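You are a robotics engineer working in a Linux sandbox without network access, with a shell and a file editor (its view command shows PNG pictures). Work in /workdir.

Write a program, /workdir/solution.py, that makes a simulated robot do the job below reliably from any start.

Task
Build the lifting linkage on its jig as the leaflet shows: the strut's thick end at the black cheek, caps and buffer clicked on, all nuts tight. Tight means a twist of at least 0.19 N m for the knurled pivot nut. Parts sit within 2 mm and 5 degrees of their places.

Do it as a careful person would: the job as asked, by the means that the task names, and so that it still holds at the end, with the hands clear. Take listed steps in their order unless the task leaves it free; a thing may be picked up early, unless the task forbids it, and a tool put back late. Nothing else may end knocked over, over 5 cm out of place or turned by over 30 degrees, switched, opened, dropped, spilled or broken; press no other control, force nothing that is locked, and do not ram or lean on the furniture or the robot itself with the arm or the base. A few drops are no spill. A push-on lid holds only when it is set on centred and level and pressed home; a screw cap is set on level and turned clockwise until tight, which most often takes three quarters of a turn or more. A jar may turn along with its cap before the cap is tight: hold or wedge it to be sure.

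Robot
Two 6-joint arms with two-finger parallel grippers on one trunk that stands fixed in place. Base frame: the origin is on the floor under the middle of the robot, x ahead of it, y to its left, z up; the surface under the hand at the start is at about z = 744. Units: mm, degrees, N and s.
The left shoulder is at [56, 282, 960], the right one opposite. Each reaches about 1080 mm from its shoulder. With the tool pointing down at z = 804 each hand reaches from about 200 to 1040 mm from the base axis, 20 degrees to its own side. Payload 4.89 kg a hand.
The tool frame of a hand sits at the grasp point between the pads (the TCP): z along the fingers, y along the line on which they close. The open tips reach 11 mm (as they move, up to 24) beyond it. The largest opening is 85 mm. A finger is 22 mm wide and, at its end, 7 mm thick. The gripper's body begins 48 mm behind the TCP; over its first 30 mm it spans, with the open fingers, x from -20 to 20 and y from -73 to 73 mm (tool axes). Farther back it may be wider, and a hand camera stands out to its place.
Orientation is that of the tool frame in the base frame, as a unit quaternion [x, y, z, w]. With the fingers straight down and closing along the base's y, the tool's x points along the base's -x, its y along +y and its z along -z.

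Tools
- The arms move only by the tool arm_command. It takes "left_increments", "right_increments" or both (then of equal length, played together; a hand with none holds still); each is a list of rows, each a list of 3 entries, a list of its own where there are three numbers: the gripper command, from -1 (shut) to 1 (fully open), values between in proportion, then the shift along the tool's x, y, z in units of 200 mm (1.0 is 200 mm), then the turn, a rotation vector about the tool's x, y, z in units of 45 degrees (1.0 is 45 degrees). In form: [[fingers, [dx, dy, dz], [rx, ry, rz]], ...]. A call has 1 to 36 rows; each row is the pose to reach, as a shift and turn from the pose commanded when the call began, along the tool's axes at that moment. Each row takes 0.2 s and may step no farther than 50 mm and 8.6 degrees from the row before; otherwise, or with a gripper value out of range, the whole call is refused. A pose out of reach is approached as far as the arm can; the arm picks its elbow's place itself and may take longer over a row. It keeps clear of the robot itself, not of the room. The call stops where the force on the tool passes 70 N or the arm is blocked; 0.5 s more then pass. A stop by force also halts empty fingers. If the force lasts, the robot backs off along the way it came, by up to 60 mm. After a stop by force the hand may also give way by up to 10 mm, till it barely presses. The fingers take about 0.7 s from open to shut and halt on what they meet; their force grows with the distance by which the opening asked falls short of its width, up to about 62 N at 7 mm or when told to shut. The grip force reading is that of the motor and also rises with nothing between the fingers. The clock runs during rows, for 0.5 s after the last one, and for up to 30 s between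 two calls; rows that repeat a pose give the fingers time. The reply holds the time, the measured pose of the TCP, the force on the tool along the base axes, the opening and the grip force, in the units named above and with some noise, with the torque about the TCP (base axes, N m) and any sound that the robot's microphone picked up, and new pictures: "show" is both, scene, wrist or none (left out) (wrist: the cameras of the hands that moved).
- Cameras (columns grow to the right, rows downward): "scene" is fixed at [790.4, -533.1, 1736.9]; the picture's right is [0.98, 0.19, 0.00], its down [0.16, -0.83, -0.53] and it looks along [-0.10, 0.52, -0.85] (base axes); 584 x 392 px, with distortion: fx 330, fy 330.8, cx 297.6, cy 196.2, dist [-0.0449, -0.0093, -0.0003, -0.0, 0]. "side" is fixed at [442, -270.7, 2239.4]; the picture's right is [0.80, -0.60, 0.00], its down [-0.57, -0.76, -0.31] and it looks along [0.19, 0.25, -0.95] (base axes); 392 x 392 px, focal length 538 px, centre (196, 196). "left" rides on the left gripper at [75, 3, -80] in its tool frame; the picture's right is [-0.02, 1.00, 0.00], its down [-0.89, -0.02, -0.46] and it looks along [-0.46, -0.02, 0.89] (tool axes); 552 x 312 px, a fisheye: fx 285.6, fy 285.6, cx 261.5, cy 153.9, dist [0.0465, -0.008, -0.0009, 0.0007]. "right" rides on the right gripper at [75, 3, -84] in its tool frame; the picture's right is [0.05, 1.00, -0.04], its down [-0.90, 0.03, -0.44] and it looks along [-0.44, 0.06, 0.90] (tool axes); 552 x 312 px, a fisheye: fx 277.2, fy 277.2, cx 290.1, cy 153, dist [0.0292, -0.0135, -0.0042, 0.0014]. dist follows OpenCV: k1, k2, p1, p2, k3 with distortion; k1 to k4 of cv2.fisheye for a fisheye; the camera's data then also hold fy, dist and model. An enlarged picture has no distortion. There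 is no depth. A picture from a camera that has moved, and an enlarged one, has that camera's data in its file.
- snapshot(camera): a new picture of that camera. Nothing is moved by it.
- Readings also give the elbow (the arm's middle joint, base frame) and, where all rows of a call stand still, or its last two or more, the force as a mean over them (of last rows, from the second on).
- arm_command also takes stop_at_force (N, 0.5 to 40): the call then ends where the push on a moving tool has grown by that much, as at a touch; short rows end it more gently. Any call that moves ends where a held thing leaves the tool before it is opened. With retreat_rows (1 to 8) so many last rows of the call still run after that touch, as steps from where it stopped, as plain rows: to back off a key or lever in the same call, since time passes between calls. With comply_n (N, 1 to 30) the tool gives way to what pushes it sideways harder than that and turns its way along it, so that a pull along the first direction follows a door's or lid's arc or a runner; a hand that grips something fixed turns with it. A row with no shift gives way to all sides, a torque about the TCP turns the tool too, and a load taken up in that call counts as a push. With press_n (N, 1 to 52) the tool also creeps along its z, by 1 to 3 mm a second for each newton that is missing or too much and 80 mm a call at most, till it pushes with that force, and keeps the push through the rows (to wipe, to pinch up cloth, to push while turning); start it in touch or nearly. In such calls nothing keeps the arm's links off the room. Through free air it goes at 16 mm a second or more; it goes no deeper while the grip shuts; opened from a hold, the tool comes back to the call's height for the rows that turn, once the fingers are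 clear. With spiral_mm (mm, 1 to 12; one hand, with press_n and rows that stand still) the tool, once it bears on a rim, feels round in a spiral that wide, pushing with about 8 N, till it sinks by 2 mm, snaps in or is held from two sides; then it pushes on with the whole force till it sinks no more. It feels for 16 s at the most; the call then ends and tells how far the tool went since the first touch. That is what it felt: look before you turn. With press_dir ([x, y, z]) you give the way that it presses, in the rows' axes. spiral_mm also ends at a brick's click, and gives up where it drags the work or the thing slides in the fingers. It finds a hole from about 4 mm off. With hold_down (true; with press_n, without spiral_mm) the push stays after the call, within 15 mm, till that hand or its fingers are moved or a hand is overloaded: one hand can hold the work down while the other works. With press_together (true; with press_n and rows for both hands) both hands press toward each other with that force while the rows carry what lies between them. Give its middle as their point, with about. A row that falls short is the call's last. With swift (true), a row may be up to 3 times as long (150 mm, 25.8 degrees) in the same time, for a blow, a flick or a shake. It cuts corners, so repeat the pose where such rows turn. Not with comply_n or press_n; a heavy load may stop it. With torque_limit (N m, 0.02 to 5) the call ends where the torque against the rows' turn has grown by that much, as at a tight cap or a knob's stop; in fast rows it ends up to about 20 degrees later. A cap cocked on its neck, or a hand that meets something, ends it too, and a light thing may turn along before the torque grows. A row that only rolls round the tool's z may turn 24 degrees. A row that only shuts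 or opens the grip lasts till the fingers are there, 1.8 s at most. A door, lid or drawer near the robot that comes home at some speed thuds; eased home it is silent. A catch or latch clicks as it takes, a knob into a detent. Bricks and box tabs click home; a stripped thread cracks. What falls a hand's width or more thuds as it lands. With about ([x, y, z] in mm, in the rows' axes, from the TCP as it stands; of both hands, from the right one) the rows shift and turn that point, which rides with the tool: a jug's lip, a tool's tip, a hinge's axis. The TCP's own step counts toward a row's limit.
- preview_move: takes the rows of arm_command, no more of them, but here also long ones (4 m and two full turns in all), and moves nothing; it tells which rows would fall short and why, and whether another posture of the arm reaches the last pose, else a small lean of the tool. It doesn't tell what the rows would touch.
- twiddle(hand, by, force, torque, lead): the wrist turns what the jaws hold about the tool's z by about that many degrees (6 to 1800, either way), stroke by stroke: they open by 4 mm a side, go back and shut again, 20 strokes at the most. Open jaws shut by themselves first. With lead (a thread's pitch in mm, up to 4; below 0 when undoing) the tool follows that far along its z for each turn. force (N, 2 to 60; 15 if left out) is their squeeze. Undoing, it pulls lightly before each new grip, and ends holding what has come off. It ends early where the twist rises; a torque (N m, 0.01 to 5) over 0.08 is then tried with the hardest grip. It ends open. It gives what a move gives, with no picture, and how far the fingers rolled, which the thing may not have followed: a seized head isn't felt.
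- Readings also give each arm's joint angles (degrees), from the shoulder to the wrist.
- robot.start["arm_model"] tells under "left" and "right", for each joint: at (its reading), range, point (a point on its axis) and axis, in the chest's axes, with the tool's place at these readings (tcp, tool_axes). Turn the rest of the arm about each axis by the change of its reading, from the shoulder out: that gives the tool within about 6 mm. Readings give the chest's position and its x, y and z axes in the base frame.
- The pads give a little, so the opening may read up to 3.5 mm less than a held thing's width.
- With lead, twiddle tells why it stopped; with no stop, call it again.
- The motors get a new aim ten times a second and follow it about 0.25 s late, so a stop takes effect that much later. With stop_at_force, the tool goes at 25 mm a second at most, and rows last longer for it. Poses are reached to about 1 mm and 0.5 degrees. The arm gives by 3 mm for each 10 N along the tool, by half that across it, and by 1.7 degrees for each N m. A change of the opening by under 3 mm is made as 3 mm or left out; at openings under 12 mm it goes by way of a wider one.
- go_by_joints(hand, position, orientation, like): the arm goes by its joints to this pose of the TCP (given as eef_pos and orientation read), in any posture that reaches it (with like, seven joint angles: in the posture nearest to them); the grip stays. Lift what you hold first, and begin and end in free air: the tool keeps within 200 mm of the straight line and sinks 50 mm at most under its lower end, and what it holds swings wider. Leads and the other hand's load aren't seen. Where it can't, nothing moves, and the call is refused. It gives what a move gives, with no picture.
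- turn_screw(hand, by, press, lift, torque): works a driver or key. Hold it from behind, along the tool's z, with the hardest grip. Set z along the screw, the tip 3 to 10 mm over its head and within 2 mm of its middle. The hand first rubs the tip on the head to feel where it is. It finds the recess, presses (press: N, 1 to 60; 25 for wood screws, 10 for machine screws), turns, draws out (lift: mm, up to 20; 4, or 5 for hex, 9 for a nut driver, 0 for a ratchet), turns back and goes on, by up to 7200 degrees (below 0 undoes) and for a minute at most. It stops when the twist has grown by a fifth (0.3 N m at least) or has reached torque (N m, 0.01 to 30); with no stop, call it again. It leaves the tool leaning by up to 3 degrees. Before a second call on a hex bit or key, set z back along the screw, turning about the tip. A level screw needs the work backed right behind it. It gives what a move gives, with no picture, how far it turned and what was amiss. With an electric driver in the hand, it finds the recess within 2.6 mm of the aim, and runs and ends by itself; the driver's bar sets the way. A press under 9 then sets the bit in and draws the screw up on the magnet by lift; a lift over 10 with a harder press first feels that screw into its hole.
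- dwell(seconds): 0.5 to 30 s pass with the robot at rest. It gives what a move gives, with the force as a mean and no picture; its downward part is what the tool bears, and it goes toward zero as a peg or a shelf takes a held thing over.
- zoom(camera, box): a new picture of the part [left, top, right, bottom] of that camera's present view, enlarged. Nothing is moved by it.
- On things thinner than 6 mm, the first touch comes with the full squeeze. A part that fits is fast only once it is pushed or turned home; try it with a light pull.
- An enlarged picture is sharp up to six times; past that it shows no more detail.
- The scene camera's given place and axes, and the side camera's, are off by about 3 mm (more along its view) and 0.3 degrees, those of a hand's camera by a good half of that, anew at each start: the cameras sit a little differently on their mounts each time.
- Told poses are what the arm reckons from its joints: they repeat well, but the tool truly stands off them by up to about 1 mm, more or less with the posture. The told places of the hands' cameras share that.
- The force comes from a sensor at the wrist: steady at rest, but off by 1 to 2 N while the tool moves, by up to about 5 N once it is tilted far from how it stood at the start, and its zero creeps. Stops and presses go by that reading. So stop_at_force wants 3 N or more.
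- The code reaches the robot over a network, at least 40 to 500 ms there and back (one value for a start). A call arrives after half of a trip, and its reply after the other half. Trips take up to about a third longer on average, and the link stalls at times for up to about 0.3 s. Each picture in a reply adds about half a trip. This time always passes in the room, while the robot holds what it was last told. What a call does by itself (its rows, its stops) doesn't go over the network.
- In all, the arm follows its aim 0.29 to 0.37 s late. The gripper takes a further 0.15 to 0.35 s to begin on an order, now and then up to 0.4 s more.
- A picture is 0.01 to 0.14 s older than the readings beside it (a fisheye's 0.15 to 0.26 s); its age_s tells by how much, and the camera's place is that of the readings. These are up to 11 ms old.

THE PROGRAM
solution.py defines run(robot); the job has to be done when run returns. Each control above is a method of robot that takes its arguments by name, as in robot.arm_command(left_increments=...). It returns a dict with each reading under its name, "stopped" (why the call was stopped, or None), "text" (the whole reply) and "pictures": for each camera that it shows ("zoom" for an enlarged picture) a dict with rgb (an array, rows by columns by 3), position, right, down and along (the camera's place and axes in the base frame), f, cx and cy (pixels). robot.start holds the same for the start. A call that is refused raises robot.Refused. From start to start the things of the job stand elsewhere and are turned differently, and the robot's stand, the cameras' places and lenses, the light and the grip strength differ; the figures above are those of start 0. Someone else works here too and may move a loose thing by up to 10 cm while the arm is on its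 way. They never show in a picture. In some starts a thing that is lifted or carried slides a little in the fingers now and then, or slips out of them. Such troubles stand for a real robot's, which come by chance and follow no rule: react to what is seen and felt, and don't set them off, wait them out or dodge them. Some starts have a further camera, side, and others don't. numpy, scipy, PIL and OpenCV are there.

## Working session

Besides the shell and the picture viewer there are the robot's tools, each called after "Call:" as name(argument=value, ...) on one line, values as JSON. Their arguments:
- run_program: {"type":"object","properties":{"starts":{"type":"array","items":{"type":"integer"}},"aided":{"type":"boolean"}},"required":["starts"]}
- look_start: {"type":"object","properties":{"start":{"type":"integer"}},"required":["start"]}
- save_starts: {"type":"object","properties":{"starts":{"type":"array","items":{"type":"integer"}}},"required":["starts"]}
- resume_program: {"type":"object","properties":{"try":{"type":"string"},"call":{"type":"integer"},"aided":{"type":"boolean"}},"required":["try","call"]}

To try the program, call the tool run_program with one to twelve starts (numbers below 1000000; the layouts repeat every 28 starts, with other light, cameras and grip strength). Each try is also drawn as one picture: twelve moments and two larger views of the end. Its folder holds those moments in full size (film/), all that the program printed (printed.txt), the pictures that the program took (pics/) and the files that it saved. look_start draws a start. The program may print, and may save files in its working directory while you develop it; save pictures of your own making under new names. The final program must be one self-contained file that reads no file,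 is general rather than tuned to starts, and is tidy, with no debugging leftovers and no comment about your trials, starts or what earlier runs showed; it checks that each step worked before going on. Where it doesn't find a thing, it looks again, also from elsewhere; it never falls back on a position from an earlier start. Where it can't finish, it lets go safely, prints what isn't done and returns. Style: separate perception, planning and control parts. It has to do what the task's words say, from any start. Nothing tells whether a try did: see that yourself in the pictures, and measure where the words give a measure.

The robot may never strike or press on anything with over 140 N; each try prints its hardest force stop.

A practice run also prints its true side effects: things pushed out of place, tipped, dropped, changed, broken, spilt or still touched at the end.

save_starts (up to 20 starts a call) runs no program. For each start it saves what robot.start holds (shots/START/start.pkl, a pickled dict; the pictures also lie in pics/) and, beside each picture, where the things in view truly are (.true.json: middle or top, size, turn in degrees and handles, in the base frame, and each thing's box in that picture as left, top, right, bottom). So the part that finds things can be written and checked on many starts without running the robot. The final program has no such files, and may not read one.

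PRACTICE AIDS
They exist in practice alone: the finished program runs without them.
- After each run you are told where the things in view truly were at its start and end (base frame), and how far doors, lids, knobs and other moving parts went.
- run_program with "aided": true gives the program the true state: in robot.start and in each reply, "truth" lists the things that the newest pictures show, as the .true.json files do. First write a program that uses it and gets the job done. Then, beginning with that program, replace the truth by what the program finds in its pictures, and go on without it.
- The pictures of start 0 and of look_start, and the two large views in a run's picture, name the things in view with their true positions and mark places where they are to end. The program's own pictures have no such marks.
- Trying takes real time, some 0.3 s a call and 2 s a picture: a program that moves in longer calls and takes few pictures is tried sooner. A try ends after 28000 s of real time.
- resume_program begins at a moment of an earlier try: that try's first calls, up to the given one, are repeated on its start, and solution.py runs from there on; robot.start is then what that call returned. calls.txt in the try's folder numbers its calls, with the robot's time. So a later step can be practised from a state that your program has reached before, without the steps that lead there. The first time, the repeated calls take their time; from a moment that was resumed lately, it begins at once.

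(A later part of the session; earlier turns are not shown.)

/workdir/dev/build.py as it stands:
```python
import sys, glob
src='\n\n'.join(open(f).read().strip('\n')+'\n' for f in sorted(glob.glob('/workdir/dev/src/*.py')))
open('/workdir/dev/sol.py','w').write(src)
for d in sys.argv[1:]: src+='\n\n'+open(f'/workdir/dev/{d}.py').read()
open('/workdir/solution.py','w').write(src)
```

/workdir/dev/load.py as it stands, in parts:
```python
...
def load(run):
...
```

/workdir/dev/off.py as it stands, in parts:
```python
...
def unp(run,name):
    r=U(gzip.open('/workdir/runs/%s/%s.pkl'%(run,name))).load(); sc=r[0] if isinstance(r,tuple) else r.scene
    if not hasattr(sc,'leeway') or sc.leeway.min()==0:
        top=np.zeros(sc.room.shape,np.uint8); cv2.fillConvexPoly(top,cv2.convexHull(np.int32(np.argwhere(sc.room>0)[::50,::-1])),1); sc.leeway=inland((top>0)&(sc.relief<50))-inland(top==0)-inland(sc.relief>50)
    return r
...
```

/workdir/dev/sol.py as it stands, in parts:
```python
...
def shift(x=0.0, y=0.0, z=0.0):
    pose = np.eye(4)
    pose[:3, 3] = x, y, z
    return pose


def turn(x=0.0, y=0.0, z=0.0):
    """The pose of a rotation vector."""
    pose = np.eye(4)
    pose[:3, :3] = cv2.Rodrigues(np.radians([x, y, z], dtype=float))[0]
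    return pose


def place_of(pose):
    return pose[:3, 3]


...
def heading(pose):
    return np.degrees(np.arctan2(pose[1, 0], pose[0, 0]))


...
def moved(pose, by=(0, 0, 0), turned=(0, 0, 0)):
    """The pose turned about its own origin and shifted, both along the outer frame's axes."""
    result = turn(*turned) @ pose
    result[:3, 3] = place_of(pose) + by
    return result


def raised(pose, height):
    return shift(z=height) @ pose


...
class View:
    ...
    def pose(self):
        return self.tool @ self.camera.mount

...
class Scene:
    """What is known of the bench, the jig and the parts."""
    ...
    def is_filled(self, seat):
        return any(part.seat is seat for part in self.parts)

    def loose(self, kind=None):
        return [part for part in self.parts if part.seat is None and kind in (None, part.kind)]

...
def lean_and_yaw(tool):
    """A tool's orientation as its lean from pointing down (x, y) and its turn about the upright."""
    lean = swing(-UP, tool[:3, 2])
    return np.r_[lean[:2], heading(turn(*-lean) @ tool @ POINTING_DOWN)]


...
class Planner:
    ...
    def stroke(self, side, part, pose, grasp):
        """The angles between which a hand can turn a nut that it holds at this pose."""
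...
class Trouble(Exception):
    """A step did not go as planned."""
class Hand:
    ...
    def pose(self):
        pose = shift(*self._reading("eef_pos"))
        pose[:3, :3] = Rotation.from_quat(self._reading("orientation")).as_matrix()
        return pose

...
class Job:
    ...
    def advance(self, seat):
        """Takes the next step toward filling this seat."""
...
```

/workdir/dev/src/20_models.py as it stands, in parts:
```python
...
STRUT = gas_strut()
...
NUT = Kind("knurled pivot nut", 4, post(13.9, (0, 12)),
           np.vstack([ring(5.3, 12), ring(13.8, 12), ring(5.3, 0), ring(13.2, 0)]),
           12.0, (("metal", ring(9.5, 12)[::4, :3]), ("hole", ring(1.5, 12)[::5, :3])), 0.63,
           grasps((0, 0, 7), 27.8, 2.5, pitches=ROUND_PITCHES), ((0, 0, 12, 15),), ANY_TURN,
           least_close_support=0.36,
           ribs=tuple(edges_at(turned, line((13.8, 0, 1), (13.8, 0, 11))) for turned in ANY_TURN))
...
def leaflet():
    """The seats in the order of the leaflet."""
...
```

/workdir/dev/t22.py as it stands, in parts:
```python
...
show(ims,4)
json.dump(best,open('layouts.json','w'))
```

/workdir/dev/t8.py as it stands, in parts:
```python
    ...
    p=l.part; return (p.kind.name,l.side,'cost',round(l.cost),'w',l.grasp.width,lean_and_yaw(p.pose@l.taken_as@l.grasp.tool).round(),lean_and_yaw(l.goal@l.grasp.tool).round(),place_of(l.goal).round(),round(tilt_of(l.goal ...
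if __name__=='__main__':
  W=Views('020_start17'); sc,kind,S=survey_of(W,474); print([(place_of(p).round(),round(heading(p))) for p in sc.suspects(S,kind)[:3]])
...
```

View /workdir/view/a.png

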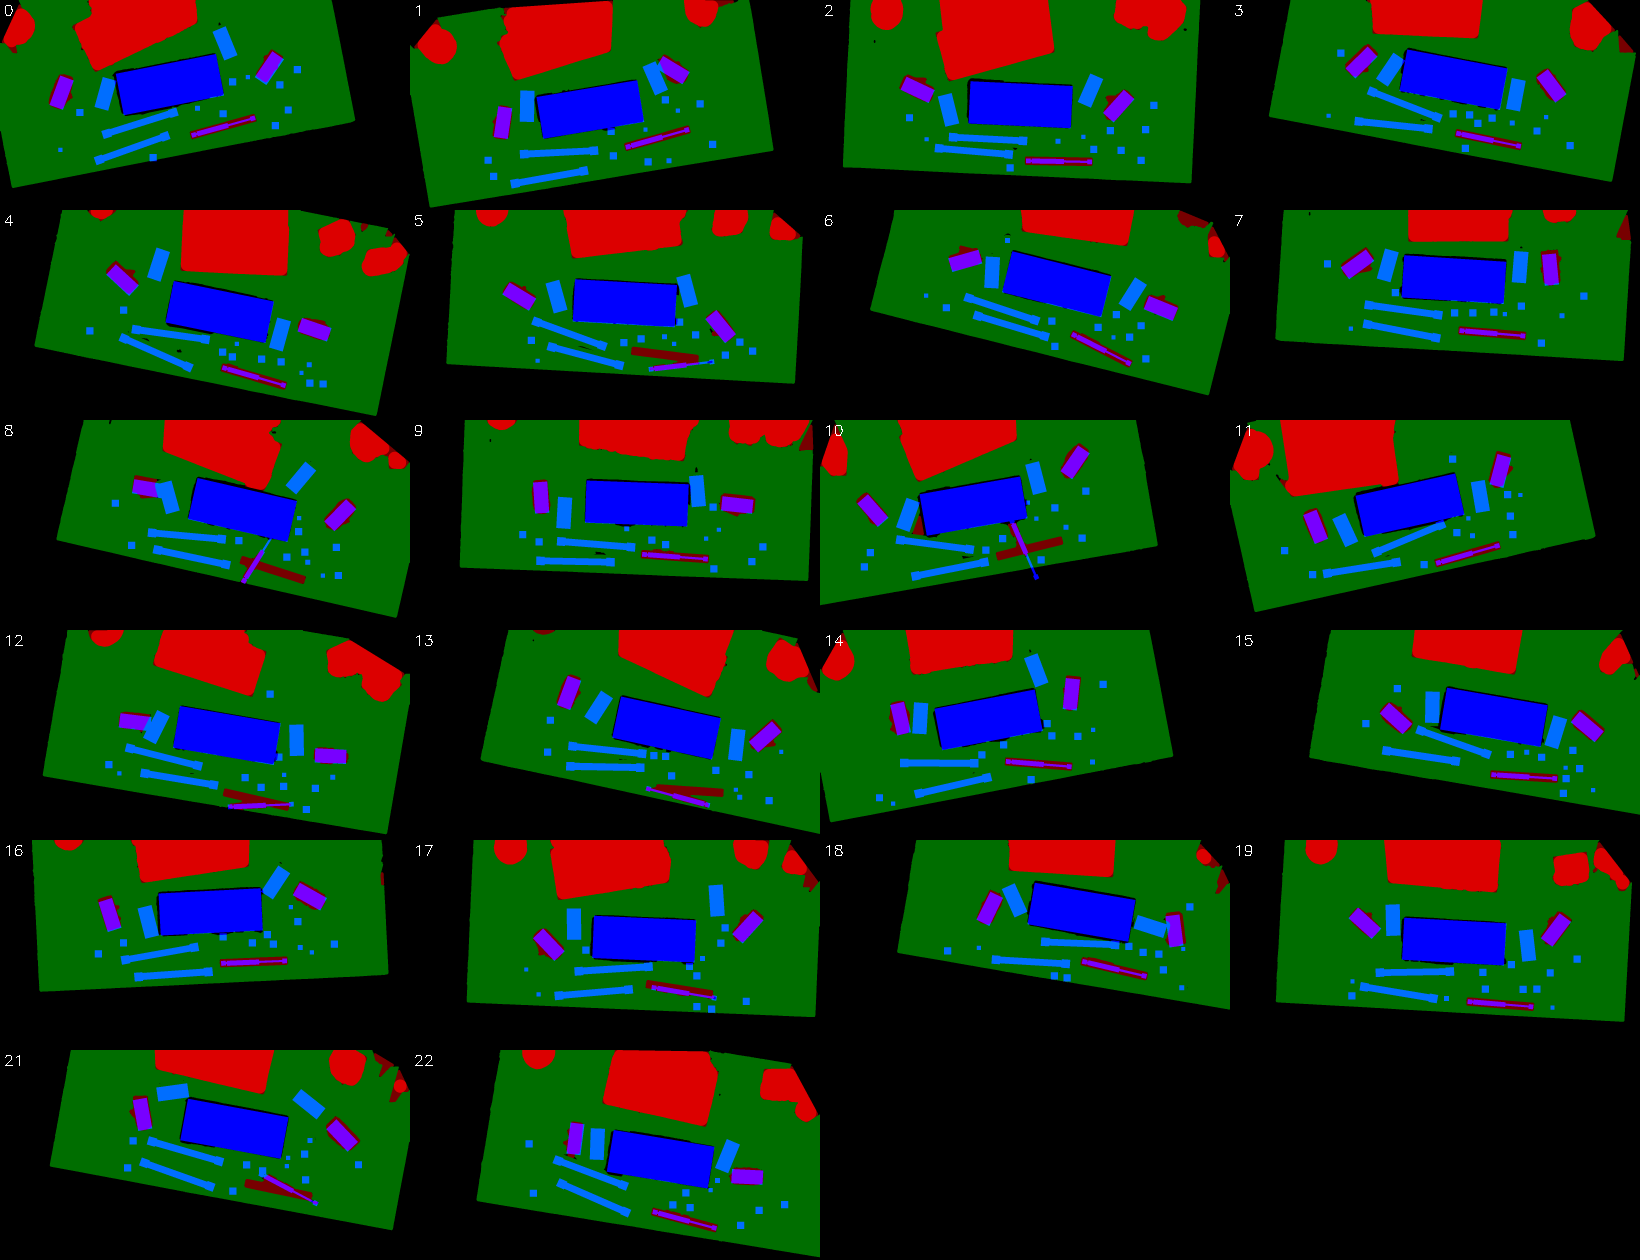

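```bash
cd /workdir/dev && cat > synth.py <<'EOF'
from off import *
L=json.load(open('layouts.json')); keys=sorted(L,key=int)
JIGS={k:unp(L[k],'state00').scene.jig for k in keys}
def make(seed):
    rng=np.random.default_rng(seed); a,b=rng.choice(keys,2,replace=False)
    job=unp(L[a],'state00'); sc=job.scene
    jig=JIGS[b].copy(); jig[2,3]=sc.jig[2,3]; jig=moved(jig,(*rng.normal(size=2)*10,0)); T=jig@inv(sc.jig)
    M=(shift(*-sc.corner)@T@shift(*sc.corner))[:2][:,[0,1,3]]
    for n,bv in (('room',0),('leeway',-100),('relief',0)): setattr(sc,n,cv2.warpAffine(getattr(sc,n),M,sc.room.shape[::-1],flags=cv2.INTER_NEAREST,borderValue=bv))
    sc.jig=jig
    for p in sc.parts: p.pose=T@p.pose
    s=sc.loose(STRUT)[0]
    if s.pose[2,3]<sc.bench+18.5 or a in ('8','10'): s.pose=s.pose@turn(x=rng.uniform(0,180))
    job.todo=leaflet(); job.notes=[]; job.rng=rng
    return job,a,b
def s_carry(s,leg,seat):
    p=leg.part; a=p.pose@leg.taken_as@leg.grasp.tool; e=leg.goal@leg.grasp.tool
    la,le=norm(lean_and_yaw(a)[:2]),norm(lean_and_yaw(e)[:2])
    p.pose=leg.goal
    if not leg.is_last and (p.kind is STRUT or p.kind is not seat.kind) or la>33 or le>25: s.notes.append('%s%s(%.0f,%.0f)'%(p.kind.name.replace(' ','_'),'' if leg.is_last else '>stop',la,le))
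    if leg.is_last:
        if p.kind is NUT:
            f,l=s.planner.stroke(leg.side,p,leg.goal,leg.grasp)
            if f-l<80: s.notes.append('STROKE %d lean %d'%(f-l,le))
            if f-l<=25: p.pose=raised(p.pose,8); return
        p.seat=seat; p.pose=s.scene.jig@seat.pose
    elif p.kind is STRUT and le>8: p.pose=p.pose@turn(x=s.rng.uniform(-60,60))
    s.legs+=1
def s_drag(s,p,side,tool,slide):
    if p.kind is STRUT:
        y=turn(z=heading(p.pose))[:3,1]; ang=-np.degrees(slide@y/2/9.3); p.pose=moved(p.pose,slide/2)@turn(x=ang+s.rng.normal()*8); s.notes.append('roll%d'%ang)
    else: p.pose=moved(p.pose,slide); s.notes.append('DRAG '+p.kind.name)
Job.carry=s_carry; Job.drag=s_drag; Scene.missing=lambda s,k:0
if __name__=='__main__':
  for seed in range(int(sys.argv[1]),int(sys.argv[2])):
    job,a,b=make(seed); job.legs=0; t=time.process_time(); res='ok'
    for seat in job.todo:
        if not job.scene.loose(seat.kind): continue
        try:
            for k in range(10):
                job.advance(seat)
                if job.scene.is_filled(seat): break
            else: raise Trouble('loop')
        except Trouble as e:
            res='FAIL'; job.notes.append('!!%s: %s'%(seat,e)); p=job.scene.loose(seat.kind)[0]; p.seat=seat; p.pose=job.scene.jig@seat.pose
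    print(seed,res,a,b,place_of(job.scene.jig).round()[:2],'legs',job.legs,'%.0fs'%(time.process_time()-t),' '.join(job.notes),flush=True)
EOF
OMP_NUM_THREADS=1 OPENBLAS_NUM_THREADS=1 nohup nice -n 15 python3 synth.py 0 200 > synth0.txt 2>&1 &
sleep 100; cat synth0.txt; cd ..; python3 dev/build.py dbg
```

```text
0 ok 17 14 [787. 147.] legs 18 12s 
1 ok 9 11 [802.  87.] legs 18 15s 
2 ok 5 17 [ 739. -141.] legs 19 20s gas_strut>stop(2,10)
3 ok 1 17 [ 748. -123.] legs 18 10s 
4 ok 15 21 [ 842. -111.] legs 18 18s gas_strut(30,40)
5 ok 17 14 [778. 150.] legs 18 11s 
```

Call:
run_program(starts=[21,22,49,50,77,78])

```text
start 21: the program ran to its end; ended at 2159 s after 680 calls; force stops 0; side effects: none; picture: runs/048_start21/film.png
truly, at the start (base frame, mm): pinned column cheek middle [924.0, -415.0, 767.0], turned -39.0 degrees; outer column cheek middle [883.0, 249.0, 755.0], turned -80.0 degrees; flanged bush middle [658.0, -231.0, 752.0], turned -127.0 degrees; flanged bush middle [680.0, -166.0, 752.0], turned -96.0 degrees; pinned head cheek middle [971.0, 128.0, 767.0], turned -172.0 degrees; outer head cheek middle [798.0, -548.0, 755.0], turned -46.0 degrees; flanged bush middle [723.0, -399.0, 752.0], turned -59.0 degrees; flanged bush middle [575.0, -113.0, 752.0], turned 105.0 degrees; gas strut middle [584.0, -333.0, 754.0], turned -118.0 degrees; linkage bar middle [642.0, 111.0, 750.0], turned -110.0 degrees; linkage bar middle [735.0, 77.0, 750.0], turned -106.0 degrees; eye cap middle [709.0, -332.0, 744.0], turned -106.0 degrees; knurled pivot nut middle [669.0, 309.0, 745.0], turned -83.0 degrees; knurled pivot nut middle [777.0, 287.0, 745.0], turned -54.0 degrees; eye cap middle [676.0, -327.0, 744.0], turned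 -105.0 degrees; knurled pivot nut middle [681.0, -614.0, 745.0], turned 43.0 degrees
truly, at the end (base frame, mm): pinned column cheek middle [851.0, 20.0, 777.0], turned -100.0 degrees; outer column cheek middle [858.0, 161.0, 743.0], turned -80.0 degrees; flanged bush middle [658.0, -231.0, 752.0], turned -127.0 degrees; flanged bush middle [680.0, -166.0, 752.0], turned -96.0 degrees; pinned head cheek middle [800.0, -255.0, 777.0], turned -101.0 degrees; outer head cheek middle [692.0, -500.0, 743.0], turned -101.0 degrees; flanged bush middle [723.0, -399.0, 752.0], turned -59.0 degrees; flanged bush middle [575.0, -113.0, 752.0], turned 105.0 degrees; gas strut middle [619.0, -83.0, 748.0], turned -120.0 degrees; linkage bar middle [642.0, 111.0, 750.0], turned -110.0 degrees; linkage bar middle [738.0, 77.0, 750.0], turned -105.0 degrees; eye cap middle [709.0, -332.0, 744.0], turned -106.0 degrees; knurled pivot nut middle [669.0, 309.0, 745.0], turned -83.0 degrees; knurled pivot nut middle [777.0, 287.0, 745.0], turned -54.0 degrees; eye cap middle [676.0, -327.0, 744.0], turned -105.0 degrees; knurled pivot nut middle [681.0, -614.0, 745.0], turned 43.0 degrees
Setback with the gas strut on the studs: no gas strut is found within reach.
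Setback with the gas strut on the studs: no gas strut is found within reach.
Setback with the gas strut on the studs: the gas strut is not where it was seen.
Setback with the gas strut on the studs: the gas strut is not where it was seen.
Stopped: the gas strut is not where it was seen. Not done: gas strut on the studs, eye cap on the column stud, eye cap on the head stud, buffer on its peg, flanged bush on the rear column pin, flanged bush on the front column pin, flanged bush on the rear head pin, flanged bush on the front head pin, linkage bar on the rear bushes, linkage bar on the front bushes, outer column cheek on its pins, outer head cheek on its pins, knurled pivot nut on the rear column pin, knurled pivot nut on the front column pin, knurled pivot nut on the rear head pin, knurled pivot nut on the front head pin.

start 22: the program ran to its end; ended at 1494 s after 795 calls; force stops 0; side effects: none; picture: runs/048_start22/film.png
truly, at the start (base frame, mm): pinned column cheek middle [715.0, -450.0, 769.0], turned -112.0 degrees; outer column cheek middle [632.0, -529.0, 756.0], turned 177.0 degrees; flanged bush middle [568.0, -284.0, 753.0], turned -68.0 degrees; flanged bush middle [510.0, -301.0, 753.0], turned 23.0 degrees; pinned head cheek middle [764.0, 70.0, 769.0], turned -92.0 degrees; outer head cheek middle [785.0, 157.0, 756.0], turned 82.0 degrees; flanged bush middle [520.0, -232.0, 753.0], turned 71.0 degrees; flanged bush middle [438.0, -503.0, 753.0], turned -60.0 degrees; gas strut middle [460.0, -278.0, 760.0], turned -105.0 degrees; linkage bar middle [549.0, 84.0, 751.0], turned -114.0 degrees; linkage bar middle [649.0, 96.0, 751.0], turned -111.0 degrees; knurled pivot nut middle [568.0, 325.0, 746.0], turned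 106.0 degrees; knurled pivot nut middle [766.0, 342.0, 746.0], turned -86.0 degrees; eye cap middle [580.0, -382.0, 745.0], turned -85.0 degrees; knurled pivot nut middle [522.0, -679.0, 746.0], turned 93.0 degrees; knurled pivot nut middle [498.0, -576.0, 746.0], turned 17.0 degrees
truly, at the end (base frame, mm): pinned column cheek middle [726.0, -45.0, 779.0], turned -100.0 degrees; outer column cheek middle [727.0, -45.0, 788.0], turned 80.0 degrees; flanged bush middle [685.0, -38.0, 771.0], turned -92.0 degrees; flanged bush middle [722.0, -328.0, 771.0], turned -1.0 degrees; pinned head cheek middle [680.0, -322.0, 779.0], turned -100.0 degrees; outer head cheek middle [680.0, -321.0, 788.0], turned 80.0 degrees; flanged bush middle [768.0, -52.0, 771.0], turned 62.0 degrees; flanged bush middle [639.0, -314.0, 771.0], turned -54.0 degrees; gas strut middle [704.0, -183.0, 769.0], turned -95.0 degrees; linkage bar middle [662.0, -176.0, 773.0], turned -99.0 degrees; linkage bar middle [745.0, -190.0, 773.0], turned -99.0 degrees; knurled pivot nut middle [685.0, -38.0, 798.0], turned 86.0 degrees; knurled pivot nut middle [768.0, -52.0, 798.0], turned -102.0 degrees; eye cap middle [713.0, -61.0, 778.0], turned 145.0 degrees; knurled pivot nut middle [639.0, -314.0, 798.0], turned 75.0 degrees; knurled pivot nut middle [722.0, -329.0, 798.0], turned -5.0 degrees
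Setback with the pinned head cheek in its pocket: the pinned head cheek is not where it was seen.
The knurled pivot nut on the rear column pin is tight: it took 0.47 N m.
The knurled pivot nut on the front column pin is tight: it took 0.59 N m.
The knurled pivot nut on the rear head pin is tight: it took 0.63 N m.
The knurled pivot nut on the front head pin is tight: it took 0.42 N m.
The linkage is built.

start 49: the program ran to its end; ended at 1669 s after 572 calls; force stops 0; side effects: none; picture: runs/048_start49/film.png
truly, at the start (base frame, mm): pinned column cheek middle [924.0, -415.0, 767.0], turned -39.0 degrees; outer column cheek middle [883.0, 249.0, 755.0], turned -80.0 degrees; flanged bush middle [657.0, -230.0, 752.0], turned -127.0 degrees; flanged bush middle [680.0, -166.0, 752.0], turned -96.0 degrees; pinned head cheek middle [971.0, 128.0, 767.0], turned -172.0 degrees; outer head cheek middle [798.0, -548.0, 755.0], turned -46.0 degrees; flanged bush middle [723.0, -399.0, 752.0], turned -59.0 degrees; flanged bush middle [575.0, -113.0, 752.0], turned 105.0 degrees; gas strut middle [585.0, -334.0, 754.0], turned -117.0 degrees; linkage bar middle [642.0, 111.0, 750.0], turned -110.0 degrees; linkage bar middle [735.0, 77.0, 750.0], turned -106.0 degrees; eye cap middle [709.0, -332.0, 744.0], turned -106.0 degrees; knurled pivot nut middle [669.0, 309.0, 745.0], turned -83.0 degrees; knurled pivot nut middle [777.0, 287.0, 745.0], turned -54.0 degrees; eye cap middle [676.0, -327.0, 744.0], turned -105.0 degrees; knurled pivot nut middle [681.0, -614.0, 745.0], turned 43.0 degrees
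truly, at the end (base frame, mm): pinned column cheek middle [851.0, 20.0, 777.0], turned -101.0 degrees; outer column cheek middle [883.0, 249.0, 755.0], turned -80.0 degrees; flanged bush middle [657.0, -230.0, 752.0], turned -127.0 degrees; flanged bush middle [680.0, -166.0, 752.0], turned -96.0 degrees; pinned head cheek middle [799.0, -255.0, 777.0], turned -101.0 degrees; outer head cheek middle [694.0, -500.0, 743.0], turned -101.0 degrees; flanged bush middle [723.0, -399.0, 752.0], turned -59.0 degrees; flanged bush middle [571.0, -111.0, 752.0], turned 105.0 degrees; gas strut middle [827.0, 335.0, 748.0], turned -8.0 degrees; linkage bar middle [642.0, 111.0, 750.0], turned -110.0 degrees; linkage bar middle [735.0, 77.0, 750.0], turned -106.0 degrees; eye cap middle [709.0, -332.0, 744.0], turned -106.0 degrees; knurled pivot nut middle [669.0, 309.0, 745.0], turned -83.0 degrees; knurled pivot nut middle [777.0, 287.0, 745.0], turned -54.0 degrees; eye cap middle [676.0, -327.0, 744.0], turned -105.0 degrees; knurled pivot nut middle [681.0, -614.0, 745.0], turned 43.0 degrees
Setback with the gas strut on the studs: the gas strut is not where it was seen.
Setback with the gas strut on the studs: the gas strut is not where it was seen.
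Setback with the gas strut on the studs: the gas strut is not where it was seen.
Setback with the gas strut on the studs: the gas strut is not where it was seen.
Setback with the gas strut on the studs: the gas strut is not in the fingers.
Stopped: the gas strut is not in the fingers. Not done: gas strut on the studs, eye cap on the column stud, eye cap on the head stud, buffer on its peg, flanged bush on the rear column pin, flanged bush on the front column pin, flanged bush on the rear head pin, flanged bush on the front head pin, linkage bar on the rear bushes, linkage bar on the front bushes, outer column cheek on its pins, outer head cheek on its pins, knurled pivot nut on the rear column pin, knurled pivot nut on the front column pin, knurled pivot nut on the rear head pin, knurled pivot nut on the front head pin.

start 50: the program ran to its end; ended at 1279 s after 745 calls; force stops 0; side effects: none; picture: runs/048_start50/film.png
truly, at the start (base frame, mm): pinned column cheek middle [715.0, -450.0, 769.0], turned -112.0 degrees; outer column cheek middle [632.0, -529.0, 756.0], turned 177.0 degrees; flanged bush middle [568.0, -284.0, 753.0], turned -68.0 degrees; flanged bush middle [510.0, -301.0, 753.0], turned 23.0 degrees; pinned head cheek middle [764.0, 70.0, 769.0], turned -92.0 degrees; outer head cheek middle [785.0, 157.0, 756.0], turned 82.0 degrees; flanged bush middle [520.0, -232.0, 753.0], turned 71.0 degrees; flanged bush middle [438.0, -503.0, 753.0], turned -60.0 degrees; gas strut middle [460.0, -278.0, 760.0], turned -105.0 degrees; linkage bar middle [549.0, 84.0, 751.0], turned -114.0 degrees; linkage bar middle [649.0, 96.0, 751.0], turned -111.0 degrees; knurled pivot nut middle [568.0, 325.0, 746.0], turned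 106.0 degrees; knurled pivot nut middle [766.0, 342.0, 746.0], turned -86.0 degrees; eye cap middle [580.0, -382.0, 745.0], turned -85.0 degrees; knurled pivot nut middle [522.0, -679.0, 746.0], turned 93.0 degrees; knurled pivot nut middle [498.0, -576.0, 746.0], turned 17.0 degrees
truly, at the end (base frame, mm): pinned column cheek middle [726.0, -45.0, 779.0], turned -100.0 degrees; outer column cheek middle [726.0, -45.0, 788.0], turned 80.0 degrees; flanged bush middle [685.0, -38.0, 771.0], turned -92.0 degrees; flanged bush middle [722.0, -329.0, 771.0], turned -1.0 degrees; pinned head cheek middle [680.0, -321.0, 779.0], turned -100.0 degrees; outer head cheek middle [681.0, -321.0, 788.0], turned 80.0 degrees; flanged bush middle [767.0, -52.0, 771.0], turned 62.0 degrees; flanged bush middle [639.0, -314.0, 771.0], turned -55.0 degrees; gas strut middle [703.0, -184.0, 769.0], turned -95.0 degrees; linkage bar middle [662.0, -176.0, 772.0], turned -99.0 degrees; linkage bar middle [745.0, -190.0, 772.0], turned -99.0 degrees; knurled pivot nut middle [685.0, -38.0, 798.0], turned 92.0 degrees; knurled pivot nut middle [768.0, -52.0, 798.0], turned -101.0 degrees; eye cap middle [713.0, -61.0, 778.0], turned 145.0 degrees; knurled pivot nut middle [639.0, -314.0, 798.0], turned 76.0 degrees; knurled pivot nut middle [722.0, -328.0, 798.0], turned 3.0 degrees
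The knurled pivot nut on the rear column pin is tight: it took 0.37 N m.
The knurled pivot nut on the front column pin is tight: it took 0.32 N m.
The knurled pivot nut on the rear head pin is tight: it took 0.33 N m.
The knurled pivot nut on the front head pin is tight: it took 0.45 N m.
The linkage is built.

start 77: the program ran to its end; ended at 288 s after 136 calls; force stops 0; side effects: none; picture: runs/048_start77/film.png
truly, at the start (base frame, mm): pinned column cheek middle [924.0, -415.0, 767.0], turned -39.0 degrees; outer column cheek middle [883.0, 249.0, 755.0], turned -80.0 degrees; flanged bush middle [656.0, -230.0, 752.0], turned -127.0 degrees; flanged bush middle [680.0, -166.0, 752.0], turned -96.0 degrees; pinned head cheek middle [971.0, 128.0, 767.0], turned -172.0 degrees; outer head cheek middle [798.0, -548.0, 755.0], turned -46.0 degrees; flanged bush middle [723.0, -399.0, 752.0], turned -59.0 degrees; flanged bush middle [575.0, -113.0, 752.0], turned 105.0 degrees; gas strut middle [584.0, -334.0, 754.0], turned -117.0 degrees; linkage bar middle [642.0, 111.0, 750.0], turned -110.0 degrees; linkage bar middle [735.0, 77.0, 750.0], turned -106.0 degrees; eye cap middle [709.0, -332.0, 744.0], turned -106.0 degrees; knurled pivot nut middle [669.0, 309.0, 745.0], turned -83.0 degrees; knurled pivot nut middle [777.0, 287.0, 745.0], turned -54.0 degrees; eye cap middle [676.0, -327.0, 744.0], turned -105.0 degrees; knurled pivot nut middle [681.0, -614.0, 745.0], turned 43.0 degrees
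truly, at the end (base frame, mm): pinned column cheek middle [851.0, 20.0, 777.0], turned -101.0 degrees; outer column cheek middle [883.0, 249.0, 755.0], turned -80.0 degrees; flanged bush middle [656.0, -230.0, 752.0], turned -127.0 degrees; flanged bush middle [680.0, -166.0, 752.0], turned -96.0 degrees; pinned head cheek middle [801.0, -256.0, 781.0], turned -101.0 degrees; outer head cheek middle [798.0, -548.0, 755.0], turned -46.0 degrees; flanged bush middle [723.0, -399.0, 752.0], turned -59.0 degrees; flanged bush middle [575.0, -113.0, 752.0], turned 105.0 degrees; gas strut middle [584.0, -334.0, 754.0], turned -117.0 degrees; linkage bar middle [642.0, 111.0, 750.0], turned -110.0 degrees; linkage bar middle [735.0, 77.0, 750.0], turned -106.0 degrees; eye cap middle [709.0, -332.0, 744.0], turned -106.0 degrees; knurled pivot nut middle [669.0, 309.0, 745.0], turned -83.0 degrees; knurled pivot nut middle [777.0, 287.0, 745.0], turned -54.0 degrees; eye cap middle [676.0, -327.0, 744.0], turned -105.0 degrees; knurled pivot nut middle [681.0, -614.0, 745.0], turned 43.0 degrees
Setback with the pinned head cheek in its pocket: the pinned head cheek does not go right down.
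Stopped: the pinned head cheek does not go right down. Not done: pinned head cheek in its pocket, gas strut on the studs, eye cap on the column stud, eye cap on the head stud, buffer on its peg, flanged bush on the rear column pin, flanged bush on the front column pin, flanged bush on the rear head pin, flanged bush on the front head pin, linkage bar on the rear bushes, linkage bar on the front bushes, outer column cheek on its pins, outer head cheek on its pins, knurled pivot nut on the rear column pin, knurled pivot nut on the front column pin, knurled pivot nut on the rear head pin, knurled pivot nut on the front head pin.

start 78: the program ran to its end; ended at 1571 s after 831 calls; force stops 0; side effects: none; picture: runs/048_start78/film.png
truly, at the start (base frame, mm): pinned column cheek middle [715.0, -451.0, 769.0], turned -112.0 degrees; outer column cheek middle [632.0, -529.0, 756.0], turned 177.0 degrees; flanged bush middle [568.0, -284.0, 753.0], turned -68.0 degrees; flanged bush middle [510.0, -301.0, 753.0], turned 23.0 degrees; pinned head cheek middle [764.0, 70.0, 769.0], turned -92.0 degrees; outer head cheek middle [785.0, 157.0, 756.0], turned 82.0 degrees; flanged bush middle [520.0, -232.0, 753.0], turned 71.0 degrees; flanged bush middle [438.0, -503.0, 753.0], turned -60.0 degrees; gas strut middle [460.0, -278.0, 760.0], turned -105.0 degrees; linkage bar middle [549.0, 84.0, 751.0], turned -114.0 degrees; linkage bar middle [649.0, 96.0, 751.0], turned -111.0 degrees; knurled pivot nut middle [568.0, 325.0, 746.0], turned 106.0 degrees; knurled pivot nut middle [766.0, 342.0, 746.0], turned -86.0 degrees; eye cap middle [580.0, -382.0, 745.0], turned -85.0 degrees; knurled pivot nut middle [521.0, -679.0, 746.0],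 turned 93.0 degrees; knurled pivot nut middle [498.0, -577.0, 746.0], turned 17.0 degrees
truly, at the end (base frame, mm): pinned column cheek middle [726.0, -45.0, 779.0], turned -100.0 degrees; outer column cheek middle [727.0, -45.0, 788.0], turned 80.0 degrees; flanged bush middle [685.0, -38.0, 771.0], turned -92.0 degrees; flanged bush middle [722.0, -329.0, 771.0], turned -1.0 degrees; pinned head cheek middle [680.0, -322.0, 779.0], turned -100.0 degrees; outer head cheek middle [680.0, -321.0, 788.0], turned 80.0 degrees; flanged bush middle [768.0, -52.0, 771.0], turned 61.0 degrees; flanged bush middle [639.0, -314.0, 771.0], turned 18.0 degrees; gas strut middle [703.0, -184.0, 769.0], turned -95.0 degrees; linkage bar middle [662.0, -176.0, 773.0], turned -99.0 degrees; linkage bar middle [745.0, -191.0, 772.0], turned -99.0 degrees; knurled pivot nut middle [685.0, -38.0, 798.0], turned 91.0 degrees; knurled pivot nut middle [768.0, -53.0, 798.0], turned -100.0 degrees; eye cap middle [714.0, -61.0, 778.0], turned 146.0 degrees; knurled pivot nut middle [639.0, -314.0, 798.0], turned 77.0 degrees; knurled pivot nut middle [722.0, -329.0, 798.0], turned 0.0 degrees
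Setback with the pinned head cheek in its pocket: the right arm was stopped (stopped in row 18 (right hand): the held thing left the tool).
Setback with the flanged bush on the front head pin: the right arm was stopped (stopped in row 10 (right hand): the held thing left the tool).
The knurled pivot nut on the rear column pin is tight: it took 0.38 N m.
The knurled pivot nut on the front column pin is tight: it took 0.30 N m.
The knurled pivot nut on the rear head pin is tight: it took 0.31 N m.
The knurled pivot nut on the front head pin is tight: it took 0.38 N m.
The linkage is built.
```

```bash
cd /workdir
for r in 21 49; do echo == $r; awk '/^SEAT 2/,0' runs/048_start$r/log.txt | grep -v '^  #\|check_hold\|identify' | cut -c1-170 | head -64; done
```

```text
== 21
SEAT 2 gas strut on the studs call 128 cpu 104 {'snapshot': 2, 'arm_command': 186, 'zoom': 49} t= 344.0
TROUBLE Trouble ('there is no way to its seat',)
   SUSPECTS 154 [[594.0, -337.0, 766.0], [917.0, -199.0, 789.0]]
 LEG right outer head cheek stop cost 0.8 w 56 [ 798. -548.  751.] [-1. -2. 44.] -> [ 692.1 -499.4  738.7] [ -0.  -0. -11.]
   F41 locate sup 0.91 n 186 [ 0.03 -0.27 -0.22] [ 0.16  0.67 -0.03]
   F42 locate sup 0.91 n 186 [ 0.    0.   -0.01] [ 0.  0. -0.]
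   F43 locate sup 0.89 n 372 [-0.07  0.1  -0.4 ] [0.61 0.53 0.  ]
   F44 locate sup 0.95 n 186 [-0.07 -0.   -0.16] [ 0.  0. -0.]
   SUSPECTS 206 [[588.0, -331.0, 757.0]]
 LEG left outer column cheek stop cost 1.0 w 56 [882. 249. 750.] [ 0. -0. 10.] -> [857.2 161.5 738.7] [ 0. -0. 10.]
   F52 locate sup 0.70 n 186 [ 0.01 -0.12  0.05] [-0.    0.09 -0.05]
   F53 locate sup 0.70 n 186 [-0. -0.  0.] [-0.  0. -0.]
   F54 locate sup 0.70 n 372 [-0.08 -0.03  0.01] [-0.02 -0.01  0.02]
   F55 locate sup 0.72 n 186 [-0.1  -0.03  0.04] [-0.  0.  0.]
   SUSPECTS 252 [[917.0, -200.0, 789.0], [582.0, -325.0, 789.0]]
TROUBLE Trouble ('no gas strut is found within reach',)
   SUSPECTS 290 [[594.0, -337.0, 766.0], [980.0, -60.0, 789.0], [1010.0, 79.0, 776.0], [1005.0, 55.0, 779.0]]
TROUBLE Trouble ('no gas strut is found within reach',)
   SUSPECTS 340 [[600.0, -331.0, 748.0], [585.0, -322.0, 778.0], [978.0, 17.0, 789.0]]
 LEG right gas strut stop cost 42.1 w 19 [ 585. -334.  753.] [-11. -17.  62.] -> [ 879.  -371.8  748. ] [ 5.  9. 62.]
   F70 locate sup 0.29 n 536 [0.03 0.62 0.16] [ 2.47  4.32 -0.31]
   F71 locate sup 0.30 n 496 [-0.1  -0.05  0.27] [0. 0. 0.]
TROUBLE Trouble ('the gas strut is not where it was seen',)
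   SUSPECTS 361 [[592.0, -327.0, 750.0], [626.0, -215.0, 746.0], [692.0, -303.0, 757.0], [593.0, -341.0, 737.0]]
   SUSPECTS 411 [[585.0, -334.0, 751.0], [918.0, -197.0, 788.0], [944.0, -214.0, 790.0]]
 LEG right gas strut stop cost 51.2 w 19 [ 584. -334.  753.] [ 4. 12. 62.] -> [ 624.8 -100.1  748.3] [ -9. -18.  62.]
   F77 locate sup 0.42 n 524 [-0.01  1.02 -0.73] [ 2.32  5.18 -0.26]
   F78 locate sup 0.45 n 401 [-0.13 -0.03  0.12] [-0.  0. -0.]
 LEG right gas strut stop cost 52.8 w 19 [ 584. -333.  752.] [ 7. 17. 62.] -> [ 624.8 -100.1  748.3] [ -9. -18.  62.]
   F79 locate sup 0.49 n 511 [-0.14 -0.16  0.42] [ 0.71  1.89 -0.12]
   F80 locate sup 0.49 n 512 [-0.01 -0.02  0.03] [ 0. -0.  0.]
   F81 locate sup 0.53 n 880 [-0.14 -0.32  0.57] [-0.34 -0.21  0.06]
   F82 locate sup 0.62 n 363 [-0.2   0.18 -0.24] [-0.  0. -0.]
   F83 locate sup 0.55 n 1187 [-0.1  -0.33  0.54] [0.11 0.15 0.  ]
   F84 locate sup 0.61 n 311 [-0.14  0.24 -0.2 ] [ 0. -0.  0.]
   SUSPECTS 444 [[625.0, -102.0, 753.0], [640.0, -218.0, 757.0], [675.0, -41.0, 751.0], [717.0, -66.0, 749.0]]
   SUSPECTS 462 [[607.0, -90.0, 746.0], [652.0, -17.0, 759.0], [629.0, -223.0, 738.0], [728.0, -62.0, 737.0]]
   SUSPECTS 480 [[629.0, -101.0, 755.0], [640.0, -219.0, 756.0], [681.0, -13.0, 779.0], [726.0, -217.0, 738.0]]
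   SUSPECTS 497 [[616.0, -92.0, 747.0], [639.0, -218.0, 758.0], [659.0, -23.0, 751.0], [675.0, -17.0, 788.0]]
   SUSPECTS 514 [[636.0, -101.0, 754.0], [639.0, -219.0, 757.0], [687.0, -17.0, 777.0], [722.0, -65.0, 740.0]]
   SUSPECTS 531 [[629.0, -97.0, 753.0], [639.0, -218.0, 758.0], [725.0, -66.0, 737.0], [677.0, -17.0, 787.0]]
   SUSPECTS 548 [[610.0, -85.0, 746.0], [649.0, -16.0, 752.0], [639.0, -218.0, 757.0], [718.0, -204.0, 755.0]]
   SUSPECTS 565 [[632.0, -97.0, 757.0], [640.0, -219.0, 755.0], [767.0, 48.0, 739.0], [672.0, -15.0, 788.0]]
 LEG right gas strut last cost 28.2 w 19 [632. -95. 750.] [ 7. 15. 62.] -> [ 825.1 -117.4  767.7] [ -5. -50.  84.]
   F99 locate sup 0.29 n 494 [-1.98  3.37  0.06] [14.42 26.22 -0.11]
   F100 locate sup 0.17 n 366 [-0.01  0.12 -0.04] [0. 0. 0.]
TROUBLE Trouble ('the gas strut is not where it was seen',)
   SUSPECTS 580 [[632.0, -96.0, 750.0], [639.0, -219.0, 758.0], [679.0, -13.0, 780.0], [620.0, -105.0, 786.0]]
   SUSPECTS 597 [[611.0, -82.0, 747.0], [651.0, -18.0, 767.0], [639.0, -219.0, 759.0], [724.0, -62.0, 739.0]]
   SUSPECTS 614 [[631.0, -93.0, 752.0], [640.0, -219.0, 756.0], [728.0, -56.0, 775.0], [725.0, -215.0, 740.0]]
   SUSPECTS 631 [[616.0, -85.0, 750.0], [639.0, -218.0, 757.0], [653.0, -19.0, 765.0], [718.0, -63.0, 750.0]]
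   SUSPECTS 637 [[741.0, 77.0, 737.0], [596.0, 120.0, 750.0], [692.0, 80.0, 742.0], [719.0, 43.0, 745.0]]
   SUSPECTS 656 [[638.0, -96.0, 753.0], [640.0, -218.0, 755.0], [727.0, -64.0, 738.0], [681.0, -13.0, 780.0]]
   SUSPECTS 673 [[618.0, -84.0, 749.0], [639.0, -219.0, 758.0], [722.0, -65.0, 740.0], [737.0, 23.0, 790.0]]
END real 2335 cpu 849 mem 595
== 49
SEAT 2 gas strut on the studs call 118 cpu 86 {'snapshot': 2, 'arm_command': 172, 'zoom': 37} t= 300.9
TROUBLE Trouble ('there is no way to its seat',)
   SUSPECTS 144 [[593.0, -337.0, 767.0], [588.0, -320.0, 749.0], [741.0, -59.0, 767.0]]
 LEG right outer head cheek stop cost 0.7 w 56 [ 799. -547.  751.] [-1. -2. 44.] -> [ 694.6 -500.1  738.7] [ -0.  -0. -10.]
   F29 locate sup 0.95 n 186 [-0.17 -0.68 -0.15] [-0.01  0.62 -0.16]
   F30 locate sup 0.95 n 186 [-0. -0. -0.] [-0.  0. -0.]
   F31 locate sup 0.85 n 372 [ 0.05 -0.11  0.14] [ 0.17  0.3  -0.02]
   F32 locate sup 0.95 n 186 [ 0.11 -0.11  0.03] [ 0.  0. -0.]
   SUSPECTS 202 [[594.0, -334.0, 766.0], [588.0, -319.0, 738.0]]
 LEG right gas strut last cost 3.3 w 19 [ 594. -336.  760.] [-0. -1. 59.] -> [ 825.9 -117.5  767.7] [ -0.  -0. -96.]
   F40 locate sup 0.27 n 507 [0.4  0.59 0.01] [ -5.99 -10.49  -0.08]
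   F41 locate sup 0.27 n 484 [-0.03 -0.08  0.07] [ 0. -0.  0.]
TROUBLE Trouble ('the gas strut is not where it was seen',)
   SUSPECTS 217 [[584.0, -334.0, 757.0], [637.0, -257.0, 778.0], [573.0, -343.0, 786.0]]
 LEG right gas strut stop cost 48.6 w 19 [ 585. -334.  754.] [ 4. 14. 63.] -> [ 622.  -120.7  748.3] [-5. -9. 63.]
   F43 locate sup 0.59 n 647 [-0.17  0.04 -0.26] [-1.44  0.36  0.09]
   F44 locate sup 0.59 n 584 [-0.   -0.02  0.12] [-0.  0. -0.]
   F45 locate sup 0.60 n 1009 [-0.04 -0.1  -0.44] [ 0.28 -0.28 -0.03]
   F46 locate sup 0.61 n 401 [ 0.04 -0.04 -0.18] [-0.  0.  0.]
   F47 locate sup 0.61 n 1374 [ 0.    0.06 -0.36] [ 0.61 -0.17 -0.05]
   F48 locate sup 0.62 n 379 [ 0.05 -0.03  0.13] [0. 0. 0.]
   SUSPECTS 248 [[619.0, -116.0, 746.0], [639.0, -218.0, 758.0], [714.0, -302.0, 736.0]]
   SUSPECTS 265 [[598.0, -106.0, 749.0], [658.0, -23.0, 750.0], [635.0, -215.0, 767.0], [664.0, -8.0, 788.0]]
   SUSPECTS 282 [[622.0, -120.0, 752.0], [713.0, -302.0, 739.0], [681.0, -11.0, 778.0], [607.0, -128.0, 786.0]]
 LEG right gas strut last cost 8.6 w 19 [ 624. -120.  748.] [-3. -8. 64.] -> [ 825.9 -117.5  767.7] [ 1. 10. 84.]
   F58 locate sup 0.36 n 479 [-1.21 -0.28 -0.09] [21.54 44.46 -0.44]
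   F59 locate sup 0.32 n 345 [ 0.09  0.07 -0.21] [-0.  0. -0.]
TROUBLE Trouble ('the gas strut is not where it was seen',)
   SUSPECTS 297 [[622.0, -120.0, 753.0], [719.0, -205.0, 758.0], [682.0, -9.0, 777.0], [713.0, -302.0, 738.0]]
 LEG right gas strut last cost 9.7 w 19 [ 624. -120.  750.] [ 9. 14. 64.] -> [ 825.9 -117.5  767.7] [ -1. -10.  84.]
   F61 locate sup 0.27 n 483 [4.42 1.49 0.44] [31.46 61.53 -0.2 ]
   F62 locate sup 0.22 n 458 [0.04 0.13 0.07] [-0.  0. -0.]
TROUBLE Trouble ('the gas strut is not where it was seen',)
   SUSPECTS 312 [[622.0, -120.0, 753.0], [718.0, -205.0, 758.0], [683.0, -12.0, 777.0], [609.0, -123.0, 787.0]]
 LEG right gas strut last cost 12.7 w 19 [ 623. -120.  748.] [ 8. 15. 63.] -> [ 825.9 -117.5  767.7] [ -2. -20.  84.]
   F64 locate sup 0.51 n 489 [-0.24  0.22  0.32] [25.16 52.3  -0.2 ]
   F65 locate sup 0.55 n 363 [-0.    0.08  0.08] [0. 0. 0.]
   SUSPECTS 332 [[601.0, -109.0, 750.0], [653.0, -19.0, 757.0], [565.0, -232.0, 756.0], [634.0, -214.0, 768.0]]
   SUSPECTS 349 [[626.0, -117.0, 746.0], [717.0, -205.0, 758.0], [678.0, -12.0, 780.0], [610.0, -121.0, 788.0]]
 LEG right gas strut last cost 27.2 w 19 [ 626. -118.  750.] [ 5. 14. 66.] -> [ 825.9 -117.5  767.7] [ -5. -50.  84.]
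   F68 locate sup 0.35 n 492 [-3.16  3.13 -0.75] [12.39 28.14 -0.02]
   F69 locate sup 0.21 n 363 [ 0.1   0.28 -0.01] [ 0. -0.  0.]
TROUBLE Trouble ('the gas strut is not where it was seen',)
   SUSPECTS 364 [[624.0, -118.0, 754.0], [608.0, -122.0, 787.0]]
   SUSPECTS 381 [[604.0, -107.0, 749.0], [658.0, -26.0, 767.0], [565.0, -233.0, 756.0], [636.0, -215.0, 768.0]]
   SUSPECTS 398 [[626.0, -117.0, 749.0], [610.0, -120.0, 788.0]]
   SUSPECTS 415 [[609.0, -107.0, 747.0], [566.0, -232.0, 751.0], [716.0, -121.0, 768.0], [718.0, -205.0, 757.0]]
   SUSPECTS 465 [[609.0, -107.0, 750.0], [567.0, -232.0, 756.0]]
 LEG right gas strut last cost 14.0 w 19 [ 609. -107.  748.] [ 4.  6. 63.] -> [ 825.9 -117.5  767.7] [ -3. -30.  84.]
   F78 locate sup 0.40 n 491 [-0.4  -0.75  1.26] [23.9  49.58 -0.23]
   F79 locate sup 0.45 n 404 [-0.05  0.07  0.08] [0. 0. 0.]
 LEG left gas strut stop cost 51.3 w 19 [ 608. -108.  749.] [   5.   11. -117.] -> [826.8 329.7 748.3] [ 10.  -2. -10.]
   F80 locate sup 0.55 n 631 [1.22 1.03 0.24] [1.38 2.97 0.13]
   F81 locate sup 0.45 n 495 [-0.03 -0.12 -0.09] [ 0. -0.  0.]
   F82 locate sup 0.49 n 1240 [1.18 1.71 3.33] [ 1.37 -0.09 -0.12]
   F83 locate sup 0.47 n 598 [-0.59  0.05 -0.68] [-0.  0. -0.]
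   F84 locate sup 0.50 n 1624 [ 0.01  0.33 -0.91] [ 0.1  -0.06 -0.01]
   F85 locate sup 0.55 n 400 [-0.84 -0.61 -1.48] [-0.  0. -0.]
TROUBLE Trouble ('the gas strut is not in the fingers',)
   SUSPECTS 495 [[606.0, -104.0, 747.0], [652.0, -16.0, 758.0], [728.0, -213.0, 739.0], [672.0, -16.0, 788.0]]
 LEG left gas strut stop cost 49.6 w 19 [ 604. -106.  749.] [   2.    4. -117.] -> [826.8 329.7 748.3] [ 10.  -2. -10.]
   F87 locate sup 0.58 n 567 [1.11 0.49 0.31] [-0.74 -1.7   0.02]
   F88 locate sup 0.54 n 446 [-0.01  0.01  0.13] [-0. -0. -0.]
   F89 locate sup 0.45 n 1089 [0.31 1.1  1.65] [1.71 1.41 0.01]
```

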